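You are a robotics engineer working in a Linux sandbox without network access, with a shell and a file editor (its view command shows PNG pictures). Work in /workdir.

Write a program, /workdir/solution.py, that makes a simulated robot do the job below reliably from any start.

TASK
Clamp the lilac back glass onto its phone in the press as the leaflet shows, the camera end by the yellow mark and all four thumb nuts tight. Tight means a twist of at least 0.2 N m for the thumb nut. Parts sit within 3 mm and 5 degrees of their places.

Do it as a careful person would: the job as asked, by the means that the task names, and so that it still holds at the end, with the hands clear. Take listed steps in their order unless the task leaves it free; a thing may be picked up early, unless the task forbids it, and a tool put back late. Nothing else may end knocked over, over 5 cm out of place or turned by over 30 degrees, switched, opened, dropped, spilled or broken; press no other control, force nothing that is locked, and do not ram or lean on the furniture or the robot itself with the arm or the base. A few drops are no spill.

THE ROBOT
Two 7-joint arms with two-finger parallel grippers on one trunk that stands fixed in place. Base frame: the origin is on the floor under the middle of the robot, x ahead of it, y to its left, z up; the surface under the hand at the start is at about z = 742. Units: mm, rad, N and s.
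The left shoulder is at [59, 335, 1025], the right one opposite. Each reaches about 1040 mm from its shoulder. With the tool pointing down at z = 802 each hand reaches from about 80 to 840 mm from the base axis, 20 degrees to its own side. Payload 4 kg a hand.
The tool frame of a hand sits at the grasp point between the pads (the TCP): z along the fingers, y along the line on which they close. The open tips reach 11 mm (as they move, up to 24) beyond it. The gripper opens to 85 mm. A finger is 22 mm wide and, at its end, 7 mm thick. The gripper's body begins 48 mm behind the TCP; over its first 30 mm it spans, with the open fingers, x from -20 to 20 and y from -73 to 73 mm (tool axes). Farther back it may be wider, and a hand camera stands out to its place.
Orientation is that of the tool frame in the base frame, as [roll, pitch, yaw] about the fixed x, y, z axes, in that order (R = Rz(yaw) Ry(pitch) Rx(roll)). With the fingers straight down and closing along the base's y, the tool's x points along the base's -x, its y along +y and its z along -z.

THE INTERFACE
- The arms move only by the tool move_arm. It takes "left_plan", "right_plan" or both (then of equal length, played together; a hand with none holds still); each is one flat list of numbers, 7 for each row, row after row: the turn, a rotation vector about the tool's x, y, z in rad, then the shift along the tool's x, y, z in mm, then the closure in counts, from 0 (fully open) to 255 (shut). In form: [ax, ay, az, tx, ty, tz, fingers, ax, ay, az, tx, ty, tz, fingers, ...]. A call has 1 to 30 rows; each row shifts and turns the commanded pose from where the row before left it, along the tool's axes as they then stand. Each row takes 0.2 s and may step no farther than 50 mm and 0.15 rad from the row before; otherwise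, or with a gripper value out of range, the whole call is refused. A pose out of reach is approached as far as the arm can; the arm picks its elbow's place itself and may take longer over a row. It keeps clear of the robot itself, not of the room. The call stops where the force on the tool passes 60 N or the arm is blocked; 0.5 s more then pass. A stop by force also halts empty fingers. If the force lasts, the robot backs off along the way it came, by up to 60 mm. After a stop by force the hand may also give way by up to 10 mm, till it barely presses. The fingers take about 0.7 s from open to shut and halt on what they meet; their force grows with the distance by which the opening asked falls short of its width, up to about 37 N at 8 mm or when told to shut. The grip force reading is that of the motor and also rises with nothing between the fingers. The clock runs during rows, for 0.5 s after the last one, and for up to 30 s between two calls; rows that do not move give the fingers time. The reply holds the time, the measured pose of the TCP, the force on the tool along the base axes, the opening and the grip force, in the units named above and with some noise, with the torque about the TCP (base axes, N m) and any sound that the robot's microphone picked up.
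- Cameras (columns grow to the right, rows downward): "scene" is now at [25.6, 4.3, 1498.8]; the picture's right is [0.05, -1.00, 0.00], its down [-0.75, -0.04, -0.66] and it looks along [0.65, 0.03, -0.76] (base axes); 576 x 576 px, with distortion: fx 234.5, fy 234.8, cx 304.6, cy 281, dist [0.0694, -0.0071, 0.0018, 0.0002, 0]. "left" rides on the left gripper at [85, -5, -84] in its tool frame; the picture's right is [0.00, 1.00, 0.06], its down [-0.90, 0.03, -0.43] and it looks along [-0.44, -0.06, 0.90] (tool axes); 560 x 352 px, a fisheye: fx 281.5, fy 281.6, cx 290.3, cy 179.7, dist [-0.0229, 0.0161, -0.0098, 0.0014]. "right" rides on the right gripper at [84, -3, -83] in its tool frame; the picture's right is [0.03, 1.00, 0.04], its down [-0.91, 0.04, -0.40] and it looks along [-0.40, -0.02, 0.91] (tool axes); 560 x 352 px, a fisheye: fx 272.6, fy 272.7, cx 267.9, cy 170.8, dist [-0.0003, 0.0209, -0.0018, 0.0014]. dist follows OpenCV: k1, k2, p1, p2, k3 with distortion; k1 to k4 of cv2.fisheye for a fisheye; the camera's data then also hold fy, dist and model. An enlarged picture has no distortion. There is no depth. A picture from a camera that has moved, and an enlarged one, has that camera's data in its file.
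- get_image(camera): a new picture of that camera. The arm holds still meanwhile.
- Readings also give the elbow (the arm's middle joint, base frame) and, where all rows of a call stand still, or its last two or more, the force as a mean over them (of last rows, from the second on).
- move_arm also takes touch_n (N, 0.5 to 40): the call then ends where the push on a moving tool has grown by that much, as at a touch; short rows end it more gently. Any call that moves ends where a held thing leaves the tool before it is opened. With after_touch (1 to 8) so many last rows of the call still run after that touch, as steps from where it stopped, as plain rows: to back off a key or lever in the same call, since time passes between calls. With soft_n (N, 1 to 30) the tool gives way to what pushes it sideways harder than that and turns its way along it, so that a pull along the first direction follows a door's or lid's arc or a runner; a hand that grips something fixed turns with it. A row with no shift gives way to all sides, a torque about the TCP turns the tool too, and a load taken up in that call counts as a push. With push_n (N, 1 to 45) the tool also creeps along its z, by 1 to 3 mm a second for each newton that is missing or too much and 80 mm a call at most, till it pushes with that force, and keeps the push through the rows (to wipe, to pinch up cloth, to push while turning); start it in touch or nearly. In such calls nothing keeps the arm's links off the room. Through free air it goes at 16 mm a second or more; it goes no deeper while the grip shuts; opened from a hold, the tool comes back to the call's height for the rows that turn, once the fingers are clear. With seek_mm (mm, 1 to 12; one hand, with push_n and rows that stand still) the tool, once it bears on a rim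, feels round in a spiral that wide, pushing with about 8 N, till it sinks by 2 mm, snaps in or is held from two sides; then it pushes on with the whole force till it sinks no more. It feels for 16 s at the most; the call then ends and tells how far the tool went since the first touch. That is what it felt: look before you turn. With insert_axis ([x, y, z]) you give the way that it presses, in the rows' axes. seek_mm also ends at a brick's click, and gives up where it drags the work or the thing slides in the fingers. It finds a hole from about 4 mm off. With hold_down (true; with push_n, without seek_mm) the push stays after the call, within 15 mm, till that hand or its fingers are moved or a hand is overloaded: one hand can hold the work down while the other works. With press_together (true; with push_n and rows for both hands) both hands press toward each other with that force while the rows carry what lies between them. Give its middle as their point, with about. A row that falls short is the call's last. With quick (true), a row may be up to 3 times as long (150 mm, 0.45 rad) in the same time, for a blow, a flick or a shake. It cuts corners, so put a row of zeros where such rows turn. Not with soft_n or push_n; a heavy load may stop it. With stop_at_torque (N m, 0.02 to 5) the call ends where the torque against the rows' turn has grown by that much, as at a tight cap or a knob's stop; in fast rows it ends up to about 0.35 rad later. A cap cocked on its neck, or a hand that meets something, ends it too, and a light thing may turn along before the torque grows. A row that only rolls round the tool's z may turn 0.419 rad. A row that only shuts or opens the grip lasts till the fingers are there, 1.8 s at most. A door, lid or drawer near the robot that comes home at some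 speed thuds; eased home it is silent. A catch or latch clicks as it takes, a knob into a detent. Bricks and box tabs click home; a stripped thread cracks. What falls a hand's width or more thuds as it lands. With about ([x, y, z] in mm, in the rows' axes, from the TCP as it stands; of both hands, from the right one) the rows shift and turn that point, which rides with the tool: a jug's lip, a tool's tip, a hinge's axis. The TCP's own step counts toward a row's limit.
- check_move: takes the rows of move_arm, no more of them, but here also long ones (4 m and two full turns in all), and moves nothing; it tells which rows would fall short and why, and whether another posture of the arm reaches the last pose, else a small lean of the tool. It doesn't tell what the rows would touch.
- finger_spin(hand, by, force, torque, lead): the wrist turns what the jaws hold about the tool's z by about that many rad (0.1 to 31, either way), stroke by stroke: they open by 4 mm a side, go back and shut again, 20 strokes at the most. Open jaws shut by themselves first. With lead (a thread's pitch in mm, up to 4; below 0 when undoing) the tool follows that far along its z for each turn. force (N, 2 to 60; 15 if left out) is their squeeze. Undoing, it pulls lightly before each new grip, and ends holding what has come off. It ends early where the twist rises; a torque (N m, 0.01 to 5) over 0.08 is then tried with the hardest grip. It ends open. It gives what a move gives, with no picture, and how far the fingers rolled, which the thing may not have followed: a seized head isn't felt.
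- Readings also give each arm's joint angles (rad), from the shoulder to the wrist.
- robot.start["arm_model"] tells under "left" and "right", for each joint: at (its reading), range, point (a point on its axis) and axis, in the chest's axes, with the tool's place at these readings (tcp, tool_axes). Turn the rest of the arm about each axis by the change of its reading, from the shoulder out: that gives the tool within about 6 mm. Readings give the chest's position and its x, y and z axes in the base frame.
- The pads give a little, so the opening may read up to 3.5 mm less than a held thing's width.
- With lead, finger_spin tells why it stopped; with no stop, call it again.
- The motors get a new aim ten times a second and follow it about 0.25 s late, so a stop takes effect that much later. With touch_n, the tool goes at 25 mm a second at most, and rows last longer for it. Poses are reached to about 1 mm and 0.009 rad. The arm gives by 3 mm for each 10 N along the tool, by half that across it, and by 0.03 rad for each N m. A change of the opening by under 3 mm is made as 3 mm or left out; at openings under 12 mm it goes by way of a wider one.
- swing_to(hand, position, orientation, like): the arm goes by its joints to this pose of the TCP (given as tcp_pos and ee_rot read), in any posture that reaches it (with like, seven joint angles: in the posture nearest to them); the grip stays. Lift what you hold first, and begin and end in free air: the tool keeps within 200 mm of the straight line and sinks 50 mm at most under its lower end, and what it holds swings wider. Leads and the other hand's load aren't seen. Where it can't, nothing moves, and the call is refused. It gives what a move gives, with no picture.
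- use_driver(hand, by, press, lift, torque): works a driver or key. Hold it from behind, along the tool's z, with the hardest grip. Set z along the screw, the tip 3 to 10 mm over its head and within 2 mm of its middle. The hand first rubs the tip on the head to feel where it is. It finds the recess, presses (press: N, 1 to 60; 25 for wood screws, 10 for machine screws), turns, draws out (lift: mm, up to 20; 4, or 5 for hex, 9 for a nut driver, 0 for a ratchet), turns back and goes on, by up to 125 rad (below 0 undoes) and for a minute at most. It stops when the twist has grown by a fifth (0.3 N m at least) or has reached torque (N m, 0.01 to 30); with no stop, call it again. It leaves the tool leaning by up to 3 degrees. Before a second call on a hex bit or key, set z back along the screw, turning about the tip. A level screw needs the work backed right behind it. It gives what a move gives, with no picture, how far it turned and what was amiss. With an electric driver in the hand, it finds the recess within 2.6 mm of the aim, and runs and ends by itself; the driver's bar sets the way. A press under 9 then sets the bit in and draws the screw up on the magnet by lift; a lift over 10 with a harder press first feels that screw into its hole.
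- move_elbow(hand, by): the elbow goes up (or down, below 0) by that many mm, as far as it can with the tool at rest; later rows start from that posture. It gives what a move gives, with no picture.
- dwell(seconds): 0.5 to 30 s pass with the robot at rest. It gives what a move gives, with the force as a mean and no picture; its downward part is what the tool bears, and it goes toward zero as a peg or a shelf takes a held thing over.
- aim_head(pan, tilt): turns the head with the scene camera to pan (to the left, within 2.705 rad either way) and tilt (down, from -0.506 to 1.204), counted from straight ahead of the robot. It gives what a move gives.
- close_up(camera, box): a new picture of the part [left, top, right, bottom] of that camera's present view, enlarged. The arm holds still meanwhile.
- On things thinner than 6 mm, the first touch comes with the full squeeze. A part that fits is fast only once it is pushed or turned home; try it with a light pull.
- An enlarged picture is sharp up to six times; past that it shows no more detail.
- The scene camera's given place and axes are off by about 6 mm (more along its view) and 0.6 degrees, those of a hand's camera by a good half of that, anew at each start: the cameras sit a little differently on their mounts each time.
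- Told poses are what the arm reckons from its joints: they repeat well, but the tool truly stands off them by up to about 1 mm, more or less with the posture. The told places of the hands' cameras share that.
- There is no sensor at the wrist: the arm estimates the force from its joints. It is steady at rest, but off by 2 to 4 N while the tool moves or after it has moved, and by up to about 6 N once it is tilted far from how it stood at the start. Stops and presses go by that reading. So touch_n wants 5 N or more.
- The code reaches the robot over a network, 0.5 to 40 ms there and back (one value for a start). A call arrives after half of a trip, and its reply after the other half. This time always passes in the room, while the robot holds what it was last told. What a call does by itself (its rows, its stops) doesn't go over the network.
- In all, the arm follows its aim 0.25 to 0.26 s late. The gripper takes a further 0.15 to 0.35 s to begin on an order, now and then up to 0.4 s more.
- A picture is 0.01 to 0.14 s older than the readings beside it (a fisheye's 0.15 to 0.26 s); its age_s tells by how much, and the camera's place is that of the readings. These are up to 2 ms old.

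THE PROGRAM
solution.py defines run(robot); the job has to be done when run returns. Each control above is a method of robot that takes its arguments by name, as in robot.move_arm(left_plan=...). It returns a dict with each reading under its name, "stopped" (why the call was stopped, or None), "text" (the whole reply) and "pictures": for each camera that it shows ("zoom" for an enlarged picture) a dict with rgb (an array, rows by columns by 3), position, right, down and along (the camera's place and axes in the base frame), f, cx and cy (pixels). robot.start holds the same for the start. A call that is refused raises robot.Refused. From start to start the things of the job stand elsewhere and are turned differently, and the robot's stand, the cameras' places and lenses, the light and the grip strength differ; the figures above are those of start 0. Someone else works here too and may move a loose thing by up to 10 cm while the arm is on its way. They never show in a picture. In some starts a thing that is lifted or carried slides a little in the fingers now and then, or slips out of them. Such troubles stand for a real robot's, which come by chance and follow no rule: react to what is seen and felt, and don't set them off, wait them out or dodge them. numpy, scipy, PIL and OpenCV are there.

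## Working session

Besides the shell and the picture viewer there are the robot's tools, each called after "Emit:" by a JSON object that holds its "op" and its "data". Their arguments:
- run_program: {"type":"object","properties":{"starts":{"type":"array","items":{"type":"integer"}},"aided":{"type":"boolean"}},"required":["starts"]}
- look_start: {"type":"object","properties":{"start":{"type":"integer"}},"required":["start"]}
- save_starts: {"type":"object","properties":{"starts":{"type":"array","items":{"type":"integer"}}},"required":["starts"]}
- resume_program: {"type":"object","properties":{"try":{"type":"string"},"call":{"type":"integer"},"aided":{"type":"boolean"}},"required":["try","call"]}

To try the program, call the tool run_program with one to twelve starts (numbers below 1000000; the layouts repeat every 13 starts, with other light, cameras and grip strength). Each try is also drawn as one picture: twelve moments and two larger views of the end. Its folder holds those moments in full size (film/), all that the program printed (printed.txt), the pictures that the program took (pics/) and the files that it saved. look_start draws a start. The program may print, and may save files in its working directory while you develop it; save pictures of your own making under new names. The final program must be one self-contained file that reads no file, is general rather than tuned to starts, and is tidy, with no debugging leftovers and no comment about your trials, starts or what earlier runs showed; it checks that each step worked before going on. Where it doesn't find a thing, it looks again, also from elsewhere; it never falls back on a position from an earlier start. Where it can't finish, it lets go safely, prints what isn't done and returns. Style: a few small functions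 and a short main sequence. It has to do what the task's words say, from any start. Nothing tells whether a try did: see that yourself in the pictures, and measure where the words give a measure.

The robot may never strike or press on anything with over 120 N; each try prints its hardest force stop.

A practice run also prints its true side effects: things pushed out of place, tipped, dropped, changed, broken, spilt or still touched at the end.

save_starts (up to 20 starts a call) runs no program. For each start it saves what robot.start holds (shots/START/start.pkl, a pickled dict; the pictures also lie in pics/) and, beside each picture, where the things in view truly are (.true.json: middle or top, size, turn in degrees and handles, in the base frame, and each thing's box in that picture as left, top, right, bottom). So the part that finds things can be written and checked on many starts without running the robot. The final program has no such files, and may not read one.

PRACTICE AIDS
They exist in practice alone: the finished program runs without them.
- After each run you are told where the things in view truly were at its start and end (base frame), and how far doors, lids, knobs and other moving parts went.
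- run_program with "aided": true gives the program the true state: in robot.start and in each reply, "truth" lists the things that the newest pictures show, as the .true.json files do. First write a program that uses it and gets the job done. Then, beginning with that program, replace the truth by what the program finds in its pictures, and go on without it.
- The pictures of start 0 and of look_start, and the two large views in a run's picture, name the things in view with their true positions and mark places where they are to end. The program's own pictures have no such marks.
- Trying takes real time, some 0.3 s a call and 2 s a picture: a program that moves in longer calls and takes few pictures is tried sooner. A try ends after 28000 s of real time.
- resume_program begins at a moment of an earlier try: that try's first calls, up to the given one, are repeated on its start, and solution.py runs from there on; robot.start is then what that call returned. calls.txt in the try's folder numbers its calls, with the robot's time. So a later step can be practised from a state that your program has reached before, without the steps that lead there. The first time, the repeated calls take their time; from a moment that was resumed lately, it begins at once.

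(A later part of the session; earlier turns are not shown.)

```bash
cd /workdir/dev && cat p3_vision.py
```

```text
# ---------------------------------------------------------------- seeing

WIDE = (5, 3.5, 2.5, 1.5, 1, 0.7, 0.7)      # reaches for fitting a part that may be well off its guess


def sample(image, pixels):
    pixels = pixels.astype(np.float32)
    return cv2.remap(image, pixels[..., 0], pixels[..., 1], cv2.INTER_LINEAR, borderMode=cv2.BORDER_REPLICATE)


def body(kind, pose, grow=0.0):
    """A part as a box: the pose of its middle and its half sizes."""
    return pose @ shift(z=kind.size[2] / 2), np.array(kind.size) / 2 + grow


def footprint(kind, pose):
    """Points all over the underside of a part."""
    x, y = np.meshgrid(*[np.linspace(-size / 2, size / 2, size // 14 + 2) for size in kind.size[:2]])
    return apply(pose, np.c_[x.ravel(), y.ravel(), np.zeros(x.size)])


def camera_pose(picture):
    pose = shift(*picture["position"])
    pose[:3, :3] = np.transpose([picture[axis] for axis in ("right", "down", "along")])
    return pose


class View:
    """A picture without distortion, with its camera's corrected pose and the boxes that block its sight."""

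    def __init__(self, picture, correction, boxes):
        self.rgb = np.asarray(picture["rgb"], np.float32)
        self.pose = camera_pose(picture) @ correction
        self.eye, self.f, self.centre = self.pose[:3, 3], picture["f"], np.array([picture["cx"], picture["cy"]])
        self.boxes = boxes

    def project(self, points):
        local = (points - self.eye) @ self.pose[:3, :3]
        return local[..., :2] / np.maximum(local[..., 2:], 1) * self.f + self.centre

    def sees(self, points, boxes=()):
        pixels = self.project(points)
        seen = ((pixels > 4) & (pixels < np.array(self.rgb.shape[1::-1]) - 5)).all(axis=-1)
        for pose, half in (*self.boxes, *boxes):
            eye = apply(inv(pose), self.eye)
            ray = apply(inv(pose), points) - eye + 1e-9
            near, far = (-half - eye) / ray, (half - eye) / ray
            enter, leave = np.minimum(near, far).max(axis=-1), np.maximum(near, far).min(axis=-1)
            seen &= (enter > leave) | (enter > 1) | (leave < 0)
        return seen


def visible_edges(kind, pose, view):
    """The edges in sight. Where a wall shows, its foot is the outline, and its top counts if well apart."""
    edges = kind.edges
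    tops, feet = apply(pose, edges[:, :3]), edges.copy()
    feet[:, 2] -= edges[:, 6]
    shows = (edges[:, 6] > 0) & (np.sum((edges[:, 3:6] @ pose[:3, :3].T) * (view.eye - tops), axis=1) > 0)
    pixels, normals, _ = edge_pixels(edges, pose, view)
    clear = np.abs(np.sum((view.project(apply(pose, feet[:, :3])) - pixels) * normals, axis=1)) > 5
    feet[:, 7] = 0
    edges = np.vstack([edges[~shows | clear], feet[shows]])
    weights = np.r_[np.where(shows, 0.6, 1.0)[~shows | clear], np.full(shows.sum(), 0.3)]
    seen = view.sees(apply(pose, edges[:, :3]), [(pose @ middle, half) for middle, half in kind.cover])
    return edges[seen], weights[seen]


def onward(edges):
    """The points a little farther along the edges."""
    return edges[:, :3] + edges[:, [4, 3, 5]] * [-0.1, 0.1, 0.1]


def edge_pixels(edges, pose, view):
    """The pixels of edge points, the normals there, and the pixels per mm."""
    points = apply(pose, edges[:, :3])
    pixels = view.project(points)
    along = view.project(apply(pose, onward(edges))) - pixels
    normals = along[:, ::-1] * [-1, 1] / (norm(along, axis=1, keepdims=True) + 1e-9)
    return pixels, normals, view.f / np.maximum((points - view.eye) @ view.pose[:3, 2], 1)


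def match_edges(kind, pose, view, reach):
    """Looks up to reach mm across each edge for a step in colour. Gives the edges, the pixels of the
    steps, their normals in mm per pixel, and weights that are 0 where there is no step."""
    edges, weights = visible_edges(kind, pose, view)
    if not len(edges):
        return edges, np.zeros((0, 2)), np.zeros((0, 2)), weights
    pixels, normals, scale = edge_pixels(edges, pose, view)
    span = np.maximum(reach * scale, 1.5)[:, None]
    offsets = np.arange(-np.ceil(span.max()) - 2, np.ceil(span.max()) + 2.1, 0.5)
    line = pixels[:, None] + offsets[:, None] * normals[:, None]
    aside = normals[:, None, ::-1] * [-1, 1]
    profile = sum(sample(view.rgb, line + k * aside) for k in (-0.8, 0, 0.8)) / 3
    slope = (profile[:, :-4] + profile[:, 1:-3] - profile[:, 3:-1] - profile[:, 4:]) / 3
    grey = slope.mean(axis=2)
    step = np.hypot(grey, 1.5 * norm(slope - grey[..., None], axis=2)) * (grey * edges[:, 7:] >= 0)
    before, here, after, offsets = step[:, :-2], step[:, 1:-1], step[:, 2:], offsets[3:-3]
    peaks = (here >= before) & (here > after) & (np.abs(offsets) <= span) & (here > 3)
    score = peaks * np.sqrt(here) * np.exp(-(offsets / span) ** 2)
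    best = np.arange(len(edges)), score.argmax(axis=1)
    fine = (before - after)[best] / np.minimum((before - 2 * here + after)[best], -1e-6) / 4
    found = pixels + (offsets[best[1]] + np.clip(fine, -0.25, 0.25))[:, None] * normals
    return edges, found, normals / scale[:, None], weights * peaks[best] * np.minimum(here[best] / 12, 1)


def misses(match, pose, view):
    """How far each edge lies from the step that was found for it, in mm."""
    edges, found, normals, _ = match
    return np.sum((view.project(apply(pose, edges[:, :3])) - found) * normals, axis=1)


def agreement(kind, pose, view):
    """The share of the edges in sight that the picture shows where this pose has them."""
    match, weights = match_edges(kind, pose, view, 1.0), visible_edges(kind, pose, view)[1]
    hits = (match[3] > 0) & (np.abs(misses(match, pose, view)) < np.maximum(0.4, 0.8 * norm(match[2], axis=1)))
    return weights[hits].sum() / max(weights.sum(), 0.15 * len(kind.edges))


def refine(kind, guess, view, spread, reaches=(2.5, 1.5, 1.0, 0.7, 0.7)):
    """The pose that fits the picture best, and how well it does. spread tells how far it is expected
    to be off the guess, in mm along the part's axes and in degrees about them."""
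    off = np.zeros(6)
    for reach in reaches:
        match, start = match_edges(kind, guess @ nudge(off * spread), view, reach), off
        error, *others = [misses(match, guess @ nudge((start + probe) * spread), view)
                          for probe in np.eye(7, 6, -1) * 1e-3]
        slopes = (np.transpose(others) - error[:, None]) / 1e-3
        for _ in range(8):
            left = error + slopes @ (off - start)
            weighted = slopes.T * match[3] / (1 + (left / (0.6 * reach)) ** 2) ** 2 / 0.25 ** 2
            off = off - np.linalg.solve(weighted @ slopes + np.eye(6), weighted @ left + off)
    pose = guess @ nudge(off * spread)
    return pose, agreement(kind, pose, view)


def in_sight(kind, pose, view):
    return view.sees(apply(pose, kind.edges[:, :3])).mean() > (0.7 if kind.large else 0.9)


def colour_fits(kind, pose, view):
    ring = apply(pose, kind.patch[:, :3])
    ring = ring[view.sees(ring)]
    if not len(ring):
        return False
    hue, saturation, value = cv2.cvtColor(sample(view.rgb, view.project(ring)[None]), cv2.COLOR_RGB2HSV)[0].T
    low, high = np.reshape(kind.colour, (3, 2)).T
    seen = np.c_[(hue - low[0]) % 360 + low[0], saturation, value / np.median(view.rgb[::8, ::8].max(axis=2))]
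    return np.mean(((seen >= low) & (seen <= high)).all(axis=1)) > 0.5


def line_field(view, grid, cell):
    """The picture's edges over a level grid of points, as complex numbers of twice their direction."""
    blur = max(0.6, 0.5 * cell * view.f / norm(view.eye - grid.mean(axis=(0, 1))))
    flat = sample(cv2.GaussianBlur(view.rgb, (0, 0), blur), view.project(grid))
    flat = 2 * flat - flat.mean(axis=2, keepdims=True)
    slope = cv2.Sobel(flat, cv2.CV_32F, 1, 0) + 1j * cv2.Sobel(flat, cv2.CV_32F, 0, 1)
    return -(slope ** 2).sum(axis=2) / ((np.abs(slope) ** 2).sum(axis=2) + 70 ** 2) * view.sees(grid)


def search(kind, view, place, radius, tips):
    """Scores and poses, at the height of place and within radius of it, where the picture has the
    outline and colour of the part when it is tipped in one of these ways. The likeliest come first."""
    top = np.array([0, 0, kind.size[2] * (0.75 if kind.toppled else 1)])
    edges, ray = kind.edges[kind.toppled | (np.abs(kind.edges[:, 2] - top[2]) < 3)], place + top - view.eye
    cell, arm = np.clip(kind.size[0] / 50, 0.7, 2.5), np.hypot(*kind.size[:2]) / 2
    extent = int((radius + arm) / cell)
    rows, columns = np.mgrid[-extent:extent + 1, -extent:extent + 1] * cell
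    grid = np.stack([columns, rows, 0 * rows], axis=-1) + place
    lines = line_field(view, grid + top, cell)
    turns = [turn(z=yaw) @ tip for tip in tips for yaw in np.arange(0, kind.period or 1, np.degrees(1.5 * cell / arm))]
    best, choice = np.zeros(rows.shape, np.float32), np.zeros(rows.shape, int)
    for index, pose in enumerate(turns):
        points = apply(pose, [edges[:, :3], onward(edges)]) - top
        at, ahead = (points - points[..., 2:] * ray / ray[2]) @ [1, 1j, 0] / cell
        half = int(np.abs(at).max()) + 1
        stencil = np.zeros((2 * half + 1, 2 * half + 1), np.complex64)
        np.add.at(stencil, (np.rint(at.imag).astype(int) + half, np.rint(at.real).astype(int) + half),
                  np.exp(2j * np.angle(ahead - at)) / len(edges))
        score = sum(cv2.filter2D(part(lines).astype(np.float32), -1, part(stencil).copy(),
                                 borderType=cv2.BORDER_CONSTANT) for part in (np.real, np.imag))
        choice[score > best] = index
        best = np.maximum(best, score)
    peaks = (best == cv2.dilate(best, np.ones((9, 9)))) & (best > 0.3) & (np.hypot(rows, columns) <= radius)
    guesses = [(best[at], shift(*grid[at]) @ turns[choice[at]]) for at in zip(*np.nonzero(peaks))]
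    return [guess for guess in ranked(guesses)[:40] if colour_fits(kind, guess[1], view)][:3 if kind.large else 8]


def ranked(scored):
    return sorted(scored, key=lambda entry: -entry[0])


def candidates(kind, view, places, radius, depth, slant):
    """The fits that are good enough, each as its score and the thing. A nut whose bore shows is not
    upright, and a lying stop counts for less, since a standing one has much the same outline."""
    tips = [turn()]
    if slant and not kind.period:
        tips += [turn(z=yaw) @ turn(y=35) for yaw in range(0, 360, 45)]
    elif slant and max(kind.size) > 30:
        tips += [turn(x=25), turn(x=-25), turn(y=18), turn(y=-18)]
    spread = (8, 8, depth, slant, slant, 5 * bool(kind.period))
    reaches = (6, 5, 4) * bool(slant and kind.large) + (4, 2.5, 1.5, 1, 0.7)
    for _, guess in ranked(guess for place in places for guess in search(kind, view, place, radius, tips))[:60]:
        pose, score = refine(kind, guess, view, spread, reaches)
        upturned = kind is NUT and colour_fits(UPTURNED_NUT, pose, view)
        if score > (0.76 if kind in FLAT or depth < 1 else 0.6) and lean(pose) < 50 and not upturned:
            yield score - 0.12 * (kind is LYING_STOP), Thing(kind, pose)


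def detect(kinds, view, place, radius, depth, offsets=((0, 0, 0),), slant=0):
    """All things of these kinds, the nearest to place first. They are sought within radius of these
    offsets from place, and may lie about depth off that height and lean by about slant."""
    places, found = place[:3] + np.array(offsets), []
    for _, thing in ranked(fit for kind in kinds for fit in candidates(kind, view, places, radius, depth, slant)):
        if all(apart(thing.pose, other.pose) > 0.8 * kinds[0].size[1] for other in found):
            found.append(thing)
    return sorted(found, key=lambda thing: apart(thing.pose, shift(*place[:3])))


def find_stud(view, top):
    """Where the top of a stud is, within 3.5 mm of the guess: the place at which its flat end, its
    shoulder and its two flanks stand out most."""
    flank = np.cross([0, 0, 1], view.eye - top)
    flanks = [[*(3 * side * flank / norm(flank) - [0, 0, drop]), *(side * flank / norm(flank)), 0, 0]
              for side in (1, -1) for drop in np.linspace(1, 5, 8)]
    pixels, normals, scale = edge_pixels(np.vstack([disc(4.1, 0), disc(4.1, 0), disc(6, -1), flanks]), shift(*top), view)
    places = top + np.mgrid[-3.5:3.6:0.1, -3.5:3.6:0.1, :1].reshape(3, -1).T
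    at = pixels + (view.project(places) - view.project(top))[:, None]
    smooth, across = cv2.GaussianBlur(view.rgb, (0, 0), 1), 0.15 * scale[:, None] * normals
    steps = norm(sample(smooth, at + across) - sample(smooth, at - across), axis=2)
    return places[np.argmax((steps / (steps + 20)).sum(axis=1))]
```

```bash
cd /workdir/dev && cat p4_hand.py p5_job.py
```

```text
# ---------------------------------------------------------------- a hand

SHOULDER, ARM_SPAN, WRIST_TO_TCP = np.array([59.0, 335.0, 1025.0]), 731, 309.5
FINGER_WIDTH, FULL_OPENING = 22, 85.3
HOVER = 70      # how far above a grasp the hand stops to look
SHORT = "out of reach"


def tip_depth(opening):
    """How far the fingertips, which swing on links, reach beyond the TCP."""
    return np.sqrt(57.5 ** 2 - (opening / 2 - 5.5) ** 2) - 33


def tips_at(place, yaw, opening, tilt=0.0):
    """The tool pose that has the lowest edge of the fingertips at the height of place."""
    corner = FINGER_WIDTH / 2 * abs(np.sin(np.radians(tilt)))
    return shift(z=corner) @ tool_pose(place, yaw, tilt) @ shift(z=-tip_depth(opening))


def follow(paths, **options):
    """Runs one or both hands through their poses, a row each. Gives why it was stopped, or None."""
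    for first in range(0, max(map(len, paths.values())), 30):
        plans = {}
        for hand, poses in paths.items():
            batch = [hand.aim] + poses[first:first + 30]
            steps, hand.aim = [inv(a) @ b for a, b in zip(batch, batch[1:])], batch[-1]
            plans[f"{hand.side}_plan"] = [float(x) for step in steps
                                          for x in (*np.radians(rotvec(step)), *step[:3, 3], hand.closure)]
        reply = hand.robot.move_arm(**plans, **options)
        stopped = reply["stopped"] or (SHORT if SHORT in reply["text"] else None)
        for hand in paths:
            hand.read(reply)
            if stopped or "push_n" in options:
                hand.aim = hand.pose
        if stopped and "left the tool" in stopped:
            raise Retry("it slipped out of the fingers")
        if stopped:
            return stopped
    return None


class Hand:
    """One arm with its gripper and camera. pose is where the tool is, aim where it is told to be, and
    load the thing that it holds, in the tool's frame."""

    def __init__(self, robot, side):
        self.robot, self.side = robot, side
        self.sign = 1 if side == "left" else -1
        self.shoulder = SHOULDER * [1, self.sign, 1]
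        self.read(robot.start)
        self.aim, self.closure, self.load, self.table = self.pose, 0, None, None
        lens = robot.start["pictures"][side]
        self.lens = lens["f"], np.array([lens["cx"], lens["cy"]]), np.array(lens["rgb"].shape[1::-1])
        self.mount, self.correction = inv(self.pose) @ camera_pose(lens), np.eye(4)

    def read(self, reply):
        self.pose = shift(*reply[f"{self.side}_tcp_pos"])
        self.pose[:3, :3] = Rotation.from_euler("xyz", reply[f"{self.side}_ee_rot"]).as_matrix()
        self.opening, self.force = reply[f"{self.side}_grip_width"], norm(reply[f"{self.side}_force"])
        self.wrist = -self.sign * np.degrees(reply[f"{self.side}_joint angles"][6])
        return reply

    def outward(self, place):
        return bearing(place[:2] - self.shoulder[:2])

    def roll(self, pose):
        """About how far the wrist is rolled from the middle of its range at this pose, in degrees."""
        return wrap(yaw_of(pose) - self.outward(pose[:, 3]))

    def reaches(self, pose):
        return norm(apply(pose, [0, 0, -WRIST_TO_TCP]) - self.shoulder) < ARM_SPAN and abs(self.roll(pose)) < 160

    def approaches(self, pose):
        return self.reaches(shift(4) @ pose) and self.reaches(shift(4) @ pose @ shift(z=-HOVER))

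    def path(self, goals, step, rows=0):
        """Poses along straight lines through the goals, turning the way round that the wrist allows."""
        poses, roll = [self.aim], self.wrist + wrap(self.roll(self.aim) - self.wrist)
        for goal in goals:
            start = poses[-1]
            spin = wrap(yaw_of(goal) - yaw_of(start))
            roll += spin + self.outward(start[:, 3]) - self.outward(goal[:, 3])
            if abs(roll) > 180 and abs(spin) > 10:
                spin, roll = spin + wrap(roll) - roll, wrap(roll)
            slant = inv(upright(start[:, 3], yaw_of(start))) @ start
            swing = rotvec(inv(upright(goal[:, 3], yaw_of(goal)) @ slant) @ goal)
            way = goal[:3, 3] - start[:3, 3]
            count = int(np.ceil(max(rows, norm(way) / step, (abs(spin) + norm(swing)) / 8.4) - 1e-6))
            poses += [upright(start[:3, 3] + way * s, yaw_of(start) + spin * s) @ slant @ turn(*swing * s)
                      for s in np.arange(1, count + 1) / max(count, 1)]
        return poses[1:] or [goals[-1]]

    def move(self, *goals, step=45.0, rest=0, **options):
        return follow({self: self.path(goals, step) + [goals[-1]] * rest}, **options)

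    def go(self, *goals, step=45.0):
        """Moves through free air, and makes up for what the arm ends off the last goal."""
        for _ in range(3):
            if self.move(*goals, step=step, rest=2) not in (None, SHORT) or self.force > 10:
                raise Retry(f"the {self.side} hand met something on its way")
            goals, self.aim = goals[-1:], goals[-1]
            off = np.r_[self.pose[:3, 3] - self.aim[:3, 3], rotvec(self.pose @ inv(self.aim))]
            drift = off - np.clip(off, *np.outer([-1, 1], [0.5] * 3 + [0.3] * 3))
            drift += np.clip(drift, -0.25, 0.25)
            self.aim = shift(*self.aim[:3, 3]) @ nudge(drift) @ shift(*-self.aim[:3, 3]) @ self.aim
            if not 0.5 < np.abs(drift).max() < 20:
                break
        if np.abs(drift).max() > 3:
            self.aim = self.pose
            raise Retry(f"the {self.side} arm falls short")

    def lifted(self, pose, floor):
        """The pose raised till the fingertips and the load are no lower than floor."""
        lowest = footprint(self.load.kind, pose @ self.load.pose)[:, 2].min() if self.load else np.inf
        return shift(z=max(0.0, floor - min(lowest, pose[2, 3] - tip_depth(11)))) @ pose

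    def travel(self, goal, floor, step=45.0):
        """Goes up, across and down."""
        self.go(self.lifted(self.aim, floor), self.lifted(goal, floor), goal, step=step)

    def open(self, opening):
        closure = int(np.clip(round((FULL_OPENING - opening) * 3), 0, 255))
        if closure != self.closure:
            self.closure = closure
            follow({self: [self.aim]})

    def blocked(self):
        """Whether something keeps the fingers apart."""
        return self.opening > FULL_OPENING - self.closure / 3 + 3

    def holds(self, load):
        return self.blocked() and abs(self.opening + 0.7 - load.width) < 3.5

    def spin(self, by, **how):
        """Turns what is between the fingers, and lets go of it."""
        reply = self.read(self.robot.finger_spin(hand=self.side, by=by, **how))
        self.aim, self.closure = self.pose, round((FULL_OPENING - self.opening) * 3)
        return reply

    def park(self):
        home = tool_pose((480, 400 * self.sign, 990), -15 * self.sign)
        if norm(self.aim[:3, 3] - home[:3, 3]) > 20:
            self.move(shift(z=max(0.0, 900 - self.aim[2, 3])) @ self.aim, home)

    def boxes(self):
        """The gripper as boxes: the fingers, their links and the palm."""
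        half, tip = self.opening / 2, tip_depth(self.opening)
        blocks = [((0, side * (half + out), tip - back), size) for side in (1, -1)
                  for out, back, size in ((6, 19, (12, 7, 20)), (12, 62, (17, 19, 26)))]
        return [(self.pose @ shift(*at), np.array(size)) for at, size in blocks + [((0, 0, -70), (20, 73, 24))]]

    def look(self, place, radius, boxes=()):
        """An enlarged picture of the ball of this radius about place."""
        f, centre, size = self.lens
        ray = apply(inv(self.pose @ self.mount @ self.correction), place[:3])
        middle = centre + f * np.arctan2(norm(ray[:2]), ray[2]) * ray[:2] / (norm(ray[:2]) + 1e-9)
        half = np.clip(f * np.arctan2(radius, norm(ray)), size[0] / 12, size / 2)
        middle = np.clip(middle, half, size - half)
        reply = self.robot.close_up(camera=self.side, box=[int(x) for x in (*(middle - half), *(middle + half))])
        return View(reply["pictures"]["zoom"], self.correction, self.boxes() + list(boxes))

    def viewpoint(self, place, distance, yaw=None):
        """A tool pose from which the camera sees place clear of the fingers, leaning no more than it must."""
        yaw = self.outward(place) if yaw is None else yaw
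        for tilt in range(0, 65, 5):
            pose = tool_pose(place, yaw, tilt) @ shift(*-apply(self.mount @ turn(x=10), [0, 0, distance]))
            if self.reaches(shift(15) @ pose):
                break
        return pose


# ---------------------------------------------------------------- the job

TABLE_GUESS, TABLE_FRONT = 742, 330
WORK_ZONE = np.array([[495, -70], [495, 70]])   # both arms reach the whole press here with the fingers straight down
LOOKOUTS = [(740, 290), (740, 60), (740, -170), (520, -170), (520, 200), (740, -330), (820, -50), (820, 180)]
BENCH = np.array([[290, -420], [930, 480]])


@dataclass
class Job:
    robot: object
    hands: list
    busy: Hand                                      # the hand at work
    edge: float = 0.0                               # where the table's front edge has been felt
    press: np.ndarray = None                        # where the press base is
    home: np.ndarray = None                         # where it stood at first
    mishap: np.ndarray = None                       # where the last attempt at this step failed
    loose: list = field(default_factory=list)       # things on the bench
    fitted: list = field(default_factory=list)      # things in the press, in its frame
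    rack: list = field(default_factory=list)        # poses at which things were taken from the rack
    failed: list = field(default_factory=list)      # tool poses that have been tried in vain at this step

    def floor(self):
        """The height above which the way is free."""
        return (TABLE_GUESS + 30 if self.press is None else self.press[2, 3]) + (92 if self.closed() else 76)

    def mat(self):
        return self.press[2, 3] + MAT

    def on_rack(self, pose):
        return pose[2, 3] > self.mat() + RACK_HEIGHT / 2 and apart(pose, self.press) > 170

    def on_press(self, pose):
        return (np.abs(apply(inv(self.press), pose[:3, 3]))[:2] < np.array(PRESS.size[:2]) / 2).all()

    def level(self, pose):
        """The height of the table or mat, the rack or the closed press, whichever is nearest."""
        levels = np.array([MAT * (pose[0, 3] > self.home[0, 3] - 100), MAT + RACK_HEIGHT, PLATE_TOP]) + self.press[2, 3]
        return levels[np.argmin(np.abs(levels - pose[2, 3]))]

    def closed(self):
        return any(thing.kind is PLATE for thing in self.fitted)

    def face(self):
        """What shows of the press from above: the base or the plate, under the things that sit on it."""
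        kind, pose = (PLATE, dict(STEPS)[PLATE]) if self.closed() else (PRESS, np.eye(4))
        return Thing(replace(kind, cover=self.stack(inv(pose), pose[2, 3])), pose)

    def stack(self, press, above=0.0):
        """The things in a press at this pose that sit above this height in it, as boxes."""
        return [body(thing.kind, press @ thing.pose, 0.5) for thing in self.fitted if thing.pose[2, 3] > above]

    def is_fitted(self, seen):
        return any(thing.kind.name == seen.kind.name and norm((self.press @ thing.pose - seen.pose)[:, 3]) < 12
                   for thing in self.fitted)

    def note(self, seen):
        self.loose = [thing for thing in self.loose if thing.kind.name != seen.kind.name
                      or apart(thing.pose, seen.pose) > 0.8 * family(seen.kind)[0].size[1]] + [seen]

    def use(self, hand):
        for other in self.hands:
            if other is not hand:
                other.park()
        if hand.table:
            self.press[2, 3] = hand.table
        self.busy = hand
        return hand

    def nearest_hand(self, place):
        return min(self.hands, key=lambda hand: norm(hand.shoulder[:2] - place[:2]))


def look_at(job, hand, place, distance, radius, yaw=None):
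    job.use(hand).travel(hand.viewpoint(place, distance, yaw), job.floor())
    hand.open(FULL_OPENING)
    return hand.look(place, radius)


def rises(*heights):
    return [(0, 0, height) for height in heights]


def track_press(job, view):
    """Corrects the pose of the press by its outline. Tells whether it is still about there."""
    face = job.face()
    pose, score = refine(face.kind, job.press @ face.pose, view, (3, 3, 0, 0, 0, 1), WIDE[1:])
    if score > 0.4:
        job.press = pose @ inv(face.pose)
    return score > 0.4


def find_press(job):
    face = job.face()
    for x, y in [(700, 20) if job.press is None else job.press[:2, 3]] + LOOKOUTS:
        hand = job.nearest_hand(np.array([x, y]))
        place = np.array([x, y, (hand.table or TABLE_GUESS) + face.pose[2, 3]])
        view = look_at(job, hand, place, 380, 240)
        found = detect([face.kind], view, place, 230, *((1,) if hand.table else (14, rises(0, -14, 14))))
        if found:
            pose = found[0].pose @ inv(face.pose)
            flipped = bool(job.fitted) and pose[:3, 0] @ job.press[:3, 0] < 0
            job.press = upright((*pose[:2, 3], hand.table or pose[2, 3]), yaw_of(pose) + 180 * flipped)
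        if found or (hand.table and track_press(job, view)):
            return
    raise GiveUp("the press is nowhere to be seen")


def touch_bed(job, hand):
    """Feels for the bed of the empty press with the fingertips and gives the height of the press."""
    pose = tips_at(apply(job.press, [0, 0, BED]), -90 * hand.sign, 20)
    hand.open(20)
    hand.travel(shift(z=25) @ pose, job.floor())
    for _ in range(6):
        hand.move(shift(z=-25) @ pose, step=4, touch_n=6)
        touched = hand.pose[2, 3]
        hand.move(shift(z=-1.5) @ hand.aim)
        if touched - hand.pose[2, 3] < 0.6:
            height = job.press[2, 3] + hand.pose[2, 3] - pose[2, 3]
            hand.move(shift(z=80) @ pose)
            return height
    raise GiveUp("the bed of the press can't be felt")


def calibrate(job, hand):
    """Corrects the pose of the hand's camera, so that the press is seen at one place from all sides,
    and at the height at which the fingers feel it."""
    sights = []
    for yaw in (0, 90, -90, -170):
        view = look_at(job, hand, apply(job.press, [0, 0, BED]), 220, 125, yaw * hand.sign)
        for press in detect([PRESS], view, job.press[:3, 3], 30, 12)[:1]:
            pose = refine(PRESS, press.pose, view, (3, 3, 3, 1, 1, 1), (1.5, 1, 0.7, 0.7))[0]
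            sights.append((view.pose @ inv(hand.correction), inv(view.pose) @ pose))
            job.press = upright(pose[:, 3], yaw_of(pose))
    if len(sights) < 3:
        raise Retry("the press base isn't where it was")
    job.press[2, 3] = touch_bed(job, hand)

    def errors(x):
        press = job.press @ upright((x[6], x[7], 0), x[8])
        offs = [inv(press) @ told @ nudge(x) @ seen for told, seen in sights]
        return np.concatenate([np.r_[off[:3, 3] / 0.4, rotvec(off) / 0.12] for off in offs]
                              + [x[:6] / [3, 3, 8, 0.3, 0.3, 0.3]])

    best = least_squares(errors, np.zeros(9))
    if np.abs(best.fun).max() > 8:
        raise Retry("the views of the press base disagree")
    hand.correction, hand.table = nudge(best.x), job.press[2, 3]
    job.press = job.press @ upright((*best.x[6:8], 0), best.x[8])


def squared(press):
    """The frame of the press, turned so that x runs across it and away from the robot."""
    return upright(press[:, 3], wrap(yaw_of(press) + 90, 180))


def together(job, moves, rows, opening):
    """Sets the opening of both hands, and then displaces them at once, each by its move."""
    goals = {hand: move @ hand.aim for hand, move in zip(job.hands, moves)}
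    for hand in job.hands:
        hand.open(opening)
    for _ in range(3):
        with suppress(Retry):
            return follow({hand: hand.path([goal], np.inf, rows) for hand, goal in goals.items()})
    raise Retry("the hands are stopped again and again")


def haul(job, holds, free, firm, goal, lift=0.0):
    """Takes the press from its ends with both hands and moves it to goal, raised by lift. holds are
    the tool poses in its squared frame, and free and firm the openings of the fingers."""
    def aside(press, by):
        return [shift(*squared(press)[:3, 1] * by * hand.sign) for hand in job.hands]

    for hand in sorted(job.hands, key=lambda hand: apart(hand.aim, job.press)):
        beside = squared(job.press) @ shift(y=25 * hand.sign) @ holds[hand]
        hand.travel(shift(z=50) @ beside, job.floor())
        hand.open(free)
        if hand.move(beside, step=5, touch_n=9):
            raise Retry("the fingers met something beside the press")
    together(job, aside(job.press, -25), 8, free)
    for move, rows in ((shift(z=lift), 7), (goal @ inv(job.press), 30), (shift(z=-lift), 7)):
        together(job, [move, move], rows, firm)
    together(job, aside(goal, 25), 8, free)
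    together(job, [shift(-30, 0, 85)] * 2, 3, free)
    job.press = goal.copy()
    find_press(job)
    if apart(job.press, goal) > 25:
        raise Retry("the press didn't follow the hands")


def set_up(job):
    """Finds the press, draws it within easy reach of both arms by its near studs and calibrates their cameras on it."""
    find_press(job)
    job.home = job.press if job.home is None else job.home
    way, (along, across) = np.clip(job.press[:2, 3], *WORK_ZONE) - job.press[:2, 3], STUDS[0]
    if norm(way) > 25 and not job.closed():
        holds = {hand: tips_at((-across, along * hand.sign, BED + 21), 90 * hand.sign, 6, -8) for hand in job.hands}
        haul(job, holds, 26, 0, shift(*way) @ job.press)
    for hand in sorted(job.hands, key=lambda hand: apart(hand.aim, job.press)):
        if not hand.table:
            calibrate(job, hand)


def put_press_back(job):
    """Hooks the corners of the fingertips under both ends of the plate, and lifts the closed press
    over the mat's edge to where it stood. It ends no more askew than the arms can reach."""
    holds = {hand: tips_at((0, (PLATE.size[0] / 2 - 8) * hand.sign, BED - 5.5), -90 * hand.sign, 60, 40) for hand in job.hands}
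    spin = np.clip(yaw_of(squared(job.home)), -12, 12) - yaw_of(squared(job.press))
    haul(job, holds, 60, 60, upright((*job.home[:2, 3], job.mat()), yaw_of(job.press) + spin), lift=26)


def survey(job, *lookouts):
    """Notes the loose things that lie round each lookout, and forgets those that have gone from there."""
    for x, y in lookouts:
        place = np.array([x, y, job.mat()])
        view = look_at(job, job.nearest_hand(place), place, 400, 215)
        view.boxes += [body(PRESS, job.press, 1)] + job.stack(job.press)
        job.loose = [thing for thing in job.loose if thing.kind.toppled or not in_sight(thing.kind, thing.pose, view)]
        for kind in dict(STEPS[len(job.fitted):]):
            for thing in detect([kind], view, place, 300, *((3, rises(0, RACK_HEIGHT)) if kind in FLAT else (1,))):
                if in_sight(kind, thing.pose, view) and (np.clip(thing.pose[:2, 3], *BENCH) == thing.pose[:2, 3]).all():
                    job.note(thing)


def hunt(job, kind, place):
    """Looks round place for parts of this kind that have toppled, or lie askew or on other things."""
    place = np.array([*place[:2], job.mat()])
    view = look_at(job, job.nearest_hand(place), place, 300, 165)
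    offsets = list(product((-80, 0, 80), (-80, 0, 80), (0, 15, 30, 45, 60)))
    for thing in detect(family(kind), view, place, 57, 8, offsets, slant=10):
        if thing.pose[2, 3] > job.mat() - 14 and not job.is_fitted(thing):
            job.note(thing)
```

```bash
cd /workdir/dev && cat p6_pick.py
```

```text
# ---------------------------------------------------------------- finding a way

def nearness(job, points, without=None):
    """For each thing that stands about and each point: their level distance, and how far the point
    lies beneath the thing's top."""
    things = [thing for thing in job.loose if thing is not without] + [Thing(PRESS, job.press)]
    things += [Thing(thing.kind, job.press @ thing.pose) for thing in job.fitted]
    boxes = [body(thing.kind, thing.pose) for thing in things] + [body(GLASS, shift(z=-7) @ pose) for pose in job.rack]
    boxes += [(thing.pose, (KNOB_WIDTH / 2, KNOB_WIDTH / 2, KNOB_TOP)) for thing in things if thing.kind is PLATE]
    boxes += [(job.press @ shift(*at), (3, 3, STUD_TOP if at in STUDS else 32)) for at in STUDS + SIDE_PINS + END_PINS]
    table = shift(job.edge + 900, 0, job.press[2, 3] - 2.5), (900, 900, 0)
    poses, halves = map(np.array, zip(*boxes, table))
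    local = (points - poses[:, None, :3, 3]) @ poses[:, :3, :3]
    return norm(np.maximum(np.abs(local) - halves[:, None], 0)[..., :2], axis=2), halves[:, 2:] - local[..., 2]


def room(job, points, without=None):
    """The least level distance of these points from anything that stands higher than they do."""
    gaps, depths = nearness(job, points, without)
    return gaps[depths >= 0].min(initial=99)


def route(job, hand, goal, radius, free):
    """Poses on the way to goal on which a disc of this radius passes over the least that stands higher
    than free. Each is at the height of what has to be cleared there."""
    ends = np.array([hand.aim[:2, 3], goal[:2, 3]])
    low, high = ends.min(axis=0) - 180, ends.max(axis=0) + 180
    cells = np.vstack([ends, np.mgrid[low[0]:high[0]:15, low[1]:high[1]:15].reshape(2, -1).T])
    stretch = norm(cells - hand.shoulder[:2], axis=1)
    cells = cells[stretch <= max(*stretch[:2], ARM_SPAN - 20)]
    gaps, depths = nearness(job, np.c_[cells, np.full(len(cells), free)])
    rise, tree = np.max(depths * (gaps < radius), axis=0, initial=0), KDTree(cells)
    costs = tree.sparse_distance_matrix(tree, 34).multiply(1 + rise / 8 + 10 * (cells[:, 0] < TABLE_FRONT + 50))
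    following, way = dijkstra(costs.tocsr(), indices=1, return_predecessors=True)[1], [0]
    while way[-1] != 1:
        way.append(following[way[-1]])
    turning = [hand.aim] + hand.path([goal], 8)
    turning = [turning[round(index)] for index in np.linspace(0, len(turning) - 1, len(way))]
    places = np.c_[cells[way], free + maximum_filter1d(rise[way], 3)]
    return [shift(*place - pose[:3, 3]) @ pose for place, pose in zip(places, turning)]


def carry(job, hand, goal):
    """Carries the load low over the bench, and round tall things rather than over them."""
    way = route(job, hand, goal, np.hypot(*hand.load.kind.size[:2]) / 2 + 32, job.mat() + 17)
    hand.go(hand.lifted(hand.aim, way[0][2, 3] + 10), *[hand.lifted(pose, pose[2, 3] + 10) for pose in way[1:]], goal, step=36)


def fingers(pose, opening):
    """Points round the two fingers, a little above their tips."""
    return apply(pose, [(x, side * (opening / 2 + out), tip_depth(opening) - 1)
                        for x in (-11, 0, 11) for side in (1, -1) for out in (-2, 7)])


def bulk(pose, opening):
    """Points on the links of the fingers, on the palm and on the camera."""
    return apply(pose, [(x, side * y, z) for side in (1, -1) for x, y, z in (
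        (-17, opening / 2 + 25, -18), (17, opening / 2 + 25, -18), (-20, 65, -48), (20, 65, -48), (85, 18, -66))])


# ---------------------------------------------------------------- picking up

LEAN_LIMIT = 25                                 # how far the tool may lean while it puts a part in
PINCHES = (0, -12, 12, -28, -40, 36)            # where along its length a flat part may be taken
BETWEEN_PINS = (-30.5, 15.5)                    # where the fingers then pass between the side pins


def tried(job, pose):
    return sum(apart(pose, other) < 8 and abs(wrap(yaw_of(pose) - yaw_of(other), 180)) < 25 for other in job.failed)


def easiest(hand, load, pose):
    """Of the poses in which the held part looks the same as in this one, the easiest on the wrist."""
    period = load.kind.period or 1
    return pose @ turn(z=-period * round(hand.roll(pose @ inv(load.pose)) / period))


def serves(job, hand, load, seat):
    """Whether a part that is held like this can go into its seat."""
    end = easiest(hand, load, job.press @ seat) @ inv(load.pose)
    awkward = load.kind.toppled or load.crosswise or not BETWEEN_PINS[0] < inv(load.pose)[0, 3] < BETWEEN_PINS[1]
    return not awkward and lean(end) < LEAN_LIMIT and hand.reaches(shift(z=HOVER) @ end)


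def grasps(job, thing, pose, seat):
    """The ways to take a thing that lies at this pose, each as its cost, the hand and the tool pose."""
    kind = thing.kind
    yaws = (90, 270) if kind is PLATE else range(0, 360, 180 if kind in FLAT else 90 if kind.period else 15)
    tilts = [0] if kind in FLAT else range(-20 * kind.toppled, 50, 4)
    for hand, yaw, along in product(job.hands, yaws, PINCHES if kind in FLAT else (0,)):
        load = Load(kind, turn(z=yaw))
        tilted = ((tilt, pose @ tips_at((along, 0, TIPS.get(kind, 0.5)), yaw, load.width, tilt)) for tilt in tilts)
        tilt, grasp = next(((tilt, grasp) for tilt, grasp in tilted
                            if hand.approaches(grasp) and room(job, bulk(grasp, load.wide), thing) > 2), (0, None))
        if grasp is None:
            continue
        load.pose, gap = inv(grasp) @ pose, room(job, fingers(grasp, load.wide), thing)
        rolls = hand.roll(grasp), hand.roll(easiest(hand, load, job.press @ seat) @ inv(load.pose))
        cost = np.abs(rolls).max() + 0.2 * np.ptp(rolls) + 15 * max(0, 14 - gap) + 12 * (tilt - tilts[0]) + 3 * abs(along)
        cost += 300 * (not serves(job, hand, load, seat)) + 400 * (kind.toppled and not load.rolls)
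        if kind not in FLAT or (gap > 1 and not tried(job, grasp)):
            yield cost + 400 * (gap < 1) + 300 * tried(job, grasp), hand, grasp


def confirm(job, hand, thing, pose):
    """Looks at a loose thing again from just above a tool pose. Gives that pose corrected."""
    job.use(hand).travel(pose @ shift(z=-HOVER), job.floor())
    hand.open(FULL_OPENING)
    kinds, view = family(thing.kind), hand.look(thing.pose[:, 3], max(thing.kind.size) / 2 + 30)
    found = (detect(kinds, view, np.r_[thing.pose[:2, 3], job.level(thing.pose)], 25, 0.1)
             or detect(kinds, view, thing.pose[:3, 3], 25, 6, slant=10))
    job.loose.remove(thing)
    if not found or job.is_fitted(found[0]):
        survey(job, thing.pose[:2, 3])
        raise Replan
    spin = yaw_of(thing.pose) - yaw_of(found[0].pose)
    before, thing.pose = thing.pose, found[0].pose @ turn(z=spin - wrap(spin, 180) * bool(thing.kind.period))
    if found[0].kind is not thing.kind or norm(rotvec(inv(before) @ thing.pose)) > 15:
        job.note(found[0])
        raise Replan
    return thing.pose @ inv(before) @ pose


def grip(job, hand, thing, grasp):
    """Brings the fingers down beside the thing, takes it and lifts it."""
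    load = Load(thing.kind, inv(grasp) @ thing.pose)
    hand.open(load.wide)
    job.failed.append(grasp)
    hand.go(grasp @ shift(z=-(30 if load.kind is PLATE or load.kind.toppled else 20)))
    if hand.move(grasp, step=5, touch_n=9) and hand.pose[2, 3] > grasp[2, 3] + 3:
        raise Retry("the fingers met something beside it")
    held = inv(hand.pose) @ thing.pose
    hand.open(load.width - 9)
    if not hand.holds(load):
        raise Retry("it isn't between the fingers")
    job.failed.pop()
    hand.load = Load(load.kind, shift(y=-held[1, 3]) @ held)
    if load.kind in FLAT and job.on_rack(thing.pose) and lean(thing.pose) < 1:
        job.rack.append(thing.pose)
    hand.move(shift(z=4) @ hand.aim, shift(z=4) @ hand.aim @ shift(z=-22), step=13)


def pusher(job, thing, heading):
    """The hand, tool pose and opening for sliding a flat part toward heading: the fingertips go on top
    of the glass, and behind the edge of the others."""
    hand, on_top = job.nearest_hand(thing.pose[:, 3]), thing.kind is GLASS
    side = 90 if on_top else 90 * round((heading + 180 - yaw_of(thing.pose)) / 90)
    edge, depth = thing.kind.size[:2] if side % 180 else thing.kind.size[1::-1]
    back, behind = apply(thing.pose @ turn(z=side), [(0 if on_top else depth / 2 + out, 0, 0.8) for out in (0, 17)])
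    opening = 0.35 * edge
    yaw = hand.outward(behind) + wrap(yaw_of(thing.pose) + side - hand.outward(behind), 180)
    tilted = (tips_at((*behind[:2], back[2]), yaw, opening, tilt) for tilt in range(0, 55, 3))
    return hand, next(filter(hand.approaches, tilted), None), opening


def lanes(job, thing, seat):
    """The ways to slide a flat part till it can be taken, each as its cost and the shift."""
    rails = [bearing((pose - thing.pose)[:, 3]) for pose in job.rack[:1] if job.on_rack(thing.pose)]
    flat = thing.pose if lean(thing.pose) < 3 else upright((*thing.pose[:2, 3], job.mat()), yaw_of(thing.pose))
    for heading in rails or range(0, 360, 15):
        hand, start, opening = pusher(job, thing, heading)
        if start is None:
            continue
        cost = 3 * abs(wrap(heading - yaw_of(thing.pose), 90)) + 300 * tried(job, start)
        cost += 100 * max(0, 3 - room(job, fingers(start, opening), thing))
        grips = [np.inf] * 2
        for distance in range(10, 260, 10):
            way = apply(turn(z=heading), (distance, 0, 0))
            pose = shift(*way) @ flat
            cost += 5 + 8 * max(0, 6 - room(job, footprint(thing.kind, pose), thing))
            grips.append(min((option[0] for option in grasps(job, thing, pose, seat)), default=np.inf))
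            if pose[0, 3] > TABLE_FRONT + 40:
                yield cost + min(max(grips[-3:]), 1e4 - distance * 10), way


def slide(job, thing, seat):
    """Slides a flat part over what it lies on, and looks where it has got to."""
    _, way = min(lanes(job, thing, seat), key=lambda lane: lane[0], default=(0, None))
    if way is None:
        raise Retry("it lies out of reach")
    hand, start, opening = pusher(job, thing, bearing(way))
    start = confirm(job, hand, thing, start)
    job.failed.append(start)
    hand.open(opening)
    hand.go(start @ shift(z=-15))
    if thing.kind is GLASS:
        hand.move(start, step=3)
        hand.move(start, start, shift(*way) @ start, step=5, push_n=6)
    elif not hand.move(start, step=3, touch_n=8) or hand.pose[2, 3] < start[2, 3] + 2:
        hand.move(shift(*way) @ hand.aim, step=5, touch_n=15)
        hand.move(shift(*-4 * way / norm(way)) @ hand.aim)
    hand.move(hand.aim @ shift(z=-HOVER))
    survey(job, thing.pose[:2, 3] + way[:2])


def feel_edge(job, hand, y):
    """How far ahead the table's front edge is."""
    probe = tips_at((TABLE_FRONT - 70, y, hand.table - 8), 0, FULL_OPENING)
    job.use(hand).travel(shift(z=25) @ probe, job.floor())
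    hand.open(FULL_OPENING)
    if hand.move(probe, step=5, touch_n=8) or not hand.move(shift(140) @ probe, step=4, touch_n=7):
        raise Retry("the table's edge can't be felt")
    edge = hand.pose[0, 3] + FINGER_WIDTH / 2
    hand.move(shift(-15) @ hand.aim)
    return edge


def drag_to_edge(job, glass):
    """Drags the glass toward the table's front edge, camera end last. Once it is lined up there, it
    goes part way over, so that the fingers can get beneath it."""
    hand = job.nearest_hand(glass.pose[:, 3])
    goal, along, opening = shift(TABLE_FRONT + 95, job.press[1, 3] + 200 * hand.sign), 0, FULL_OPENING
    if glass.pose[0, 3] < goal[0, 3] + 30 and abs(glass.pose[1, 3] - goal[1, 3]) < 30 and abs(yaw_of(glass.pose)) < 5:
        job.edge = feel_edge(job, hand, glass.pose[1, 3])
        goal, along, opening = shift(job.edge + 12, glass.pose[1, 3]), 16, 18
    press = min((tips_at((along, 0, 1), yaw, opening) for yaw in (90, -90)),
                key=lambda pose: max(abs(hand.roll(at @ pose)) for at in (glass.pose, goal)))
    start = confirm(job, hand, glass, glass.pose @ press)
    start = tool_pose(start[:, 3], yaw_of(start))
    hand.open(opening)
    hand.go(shift(z=15 + lean(glass.pose)) @ start)
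    hand.move(shift(z=-5) @ start, step=3, touch_n=6)
    way = route(job, hand, goal @ press, 66, job.mat())
    hand.move(hand.aim, *[shift(z=hand.aim[2, 3] - pose[2, 3]) @ pose for pose in way], step=8, push_n=9)
    hand.move(shift(z=30) @ hand.aim, step=10)
    survey(job, goal[:2, 3])


def rests(job, hand):
    """The tool poses in which the load could be put down. A toppled part gets a quarter roll on the
    open table, and the glass goes back on the rack."""
    load, places = hand.load, list(product(range(440, 700, 20), range(-280, 281, 20), [job.mat()]))
    if load.kind.toppled:
        places = list(product((410, 445, 480), [job.press[1, 3] / 2 + 265 * hand.sign], [job.mat()]))
    if load.rolls:
        return [tips_at(place, -90 * hand.sign, load.width, 65) for place in places]
    spots = job.rack * (load.kind is GLASS) or [upright(place, yaw_of(job.press)) for place in places]
    return [easiest(hand, load, spot @ turn(z=flip)) @ inv(load.pose) for spot in spots for flip in (0, 180)]


def set_down(job, hand):
    """Puts what the hand holds on a free place within easy reach."""
    load = hand.load
    rest = min(rests(job, hand), key=lambda pose: 1e4 * (not hand.approaches(pose)) + apart(pose, job.press)
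               + abs(hand.roll(pose)) / 4 - 20 * min(30, room(job, footprint(load.kind, pose @ load.pose))))
    carry(job, hand, tool_pose(rest[:3, 3] + [0, 0, 50], yaw_of(rest)) if load.rolls else shift(z=15) @ rest)
    hand.go(shift(z=30 if load.rolls else 15) @ rest)
    hand.move(shift(z=-3) @ rest, step=3, touch_n=8)
    hand.open(load.wide)
    hand.load = None
    hand.move(shift(z=50) @ hand.aim if load.rolls else hand.aim @ shift(z=-HOVER), step=20)
    pose = rest @ load.pose
    standing = upright((*body(load.kind, pose)[0][:2, 3], job.mat()), yaw_of(rest) + 90)
    job.loose.append(Thing(family(load.kind)[0], standing) if load.rolls else Thing(load.kind, pose))


def find(job, kind):
    """The loose parts of this kind, or those of them that lie on the press. If none is known, the
    whole bench is searched for one."""
    places = sorted(product(range(420, 900, 200), range(-300, 500, 200)), key=lambda at: norm(at - job.busy.pose[:2, 3]))
    looks = [partial(survey, job, at) for at in LOOKOUTS] + [partial(hunt, job, kind, at) for at in places]
    while True:
        things = [thing for thing in job.loose if thing.kind in family(kind)]
        if things:
            return [thing for thing in things if job.on_press(thing.pose)] or things
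        if not looks:
            raise GiveUp(f"no {kind.name} is to be seen")
        looks.pop(0)()


def pick(job, kind, seat):
    """Picks up a part of this kind so that it can go into its seat, if need be after moving it."""
    for _ in range(10):
        things = find(job, kind)
        options = [(*option, thing) for thing in things for option in grasps(job, thing, thing.pose, seat)]
        with suppress(Replan):
            if options:
                _, hand, grasp, thing = min(options, key=lambda option: option[0])
                grip(job, hand, thing, confirm(job, hand, thing, grasp))
                if serves(job, hand, hand.load, seat):
                    return hand
                set_down(job, hand)
            elif kind is GLASS and not job.on_rack(things[0].pose):
                drag_to_edge(job, things[0])
            else:
                slide(job, things[0], seat)
    raise Retry("it can't be taken as it lies")
```

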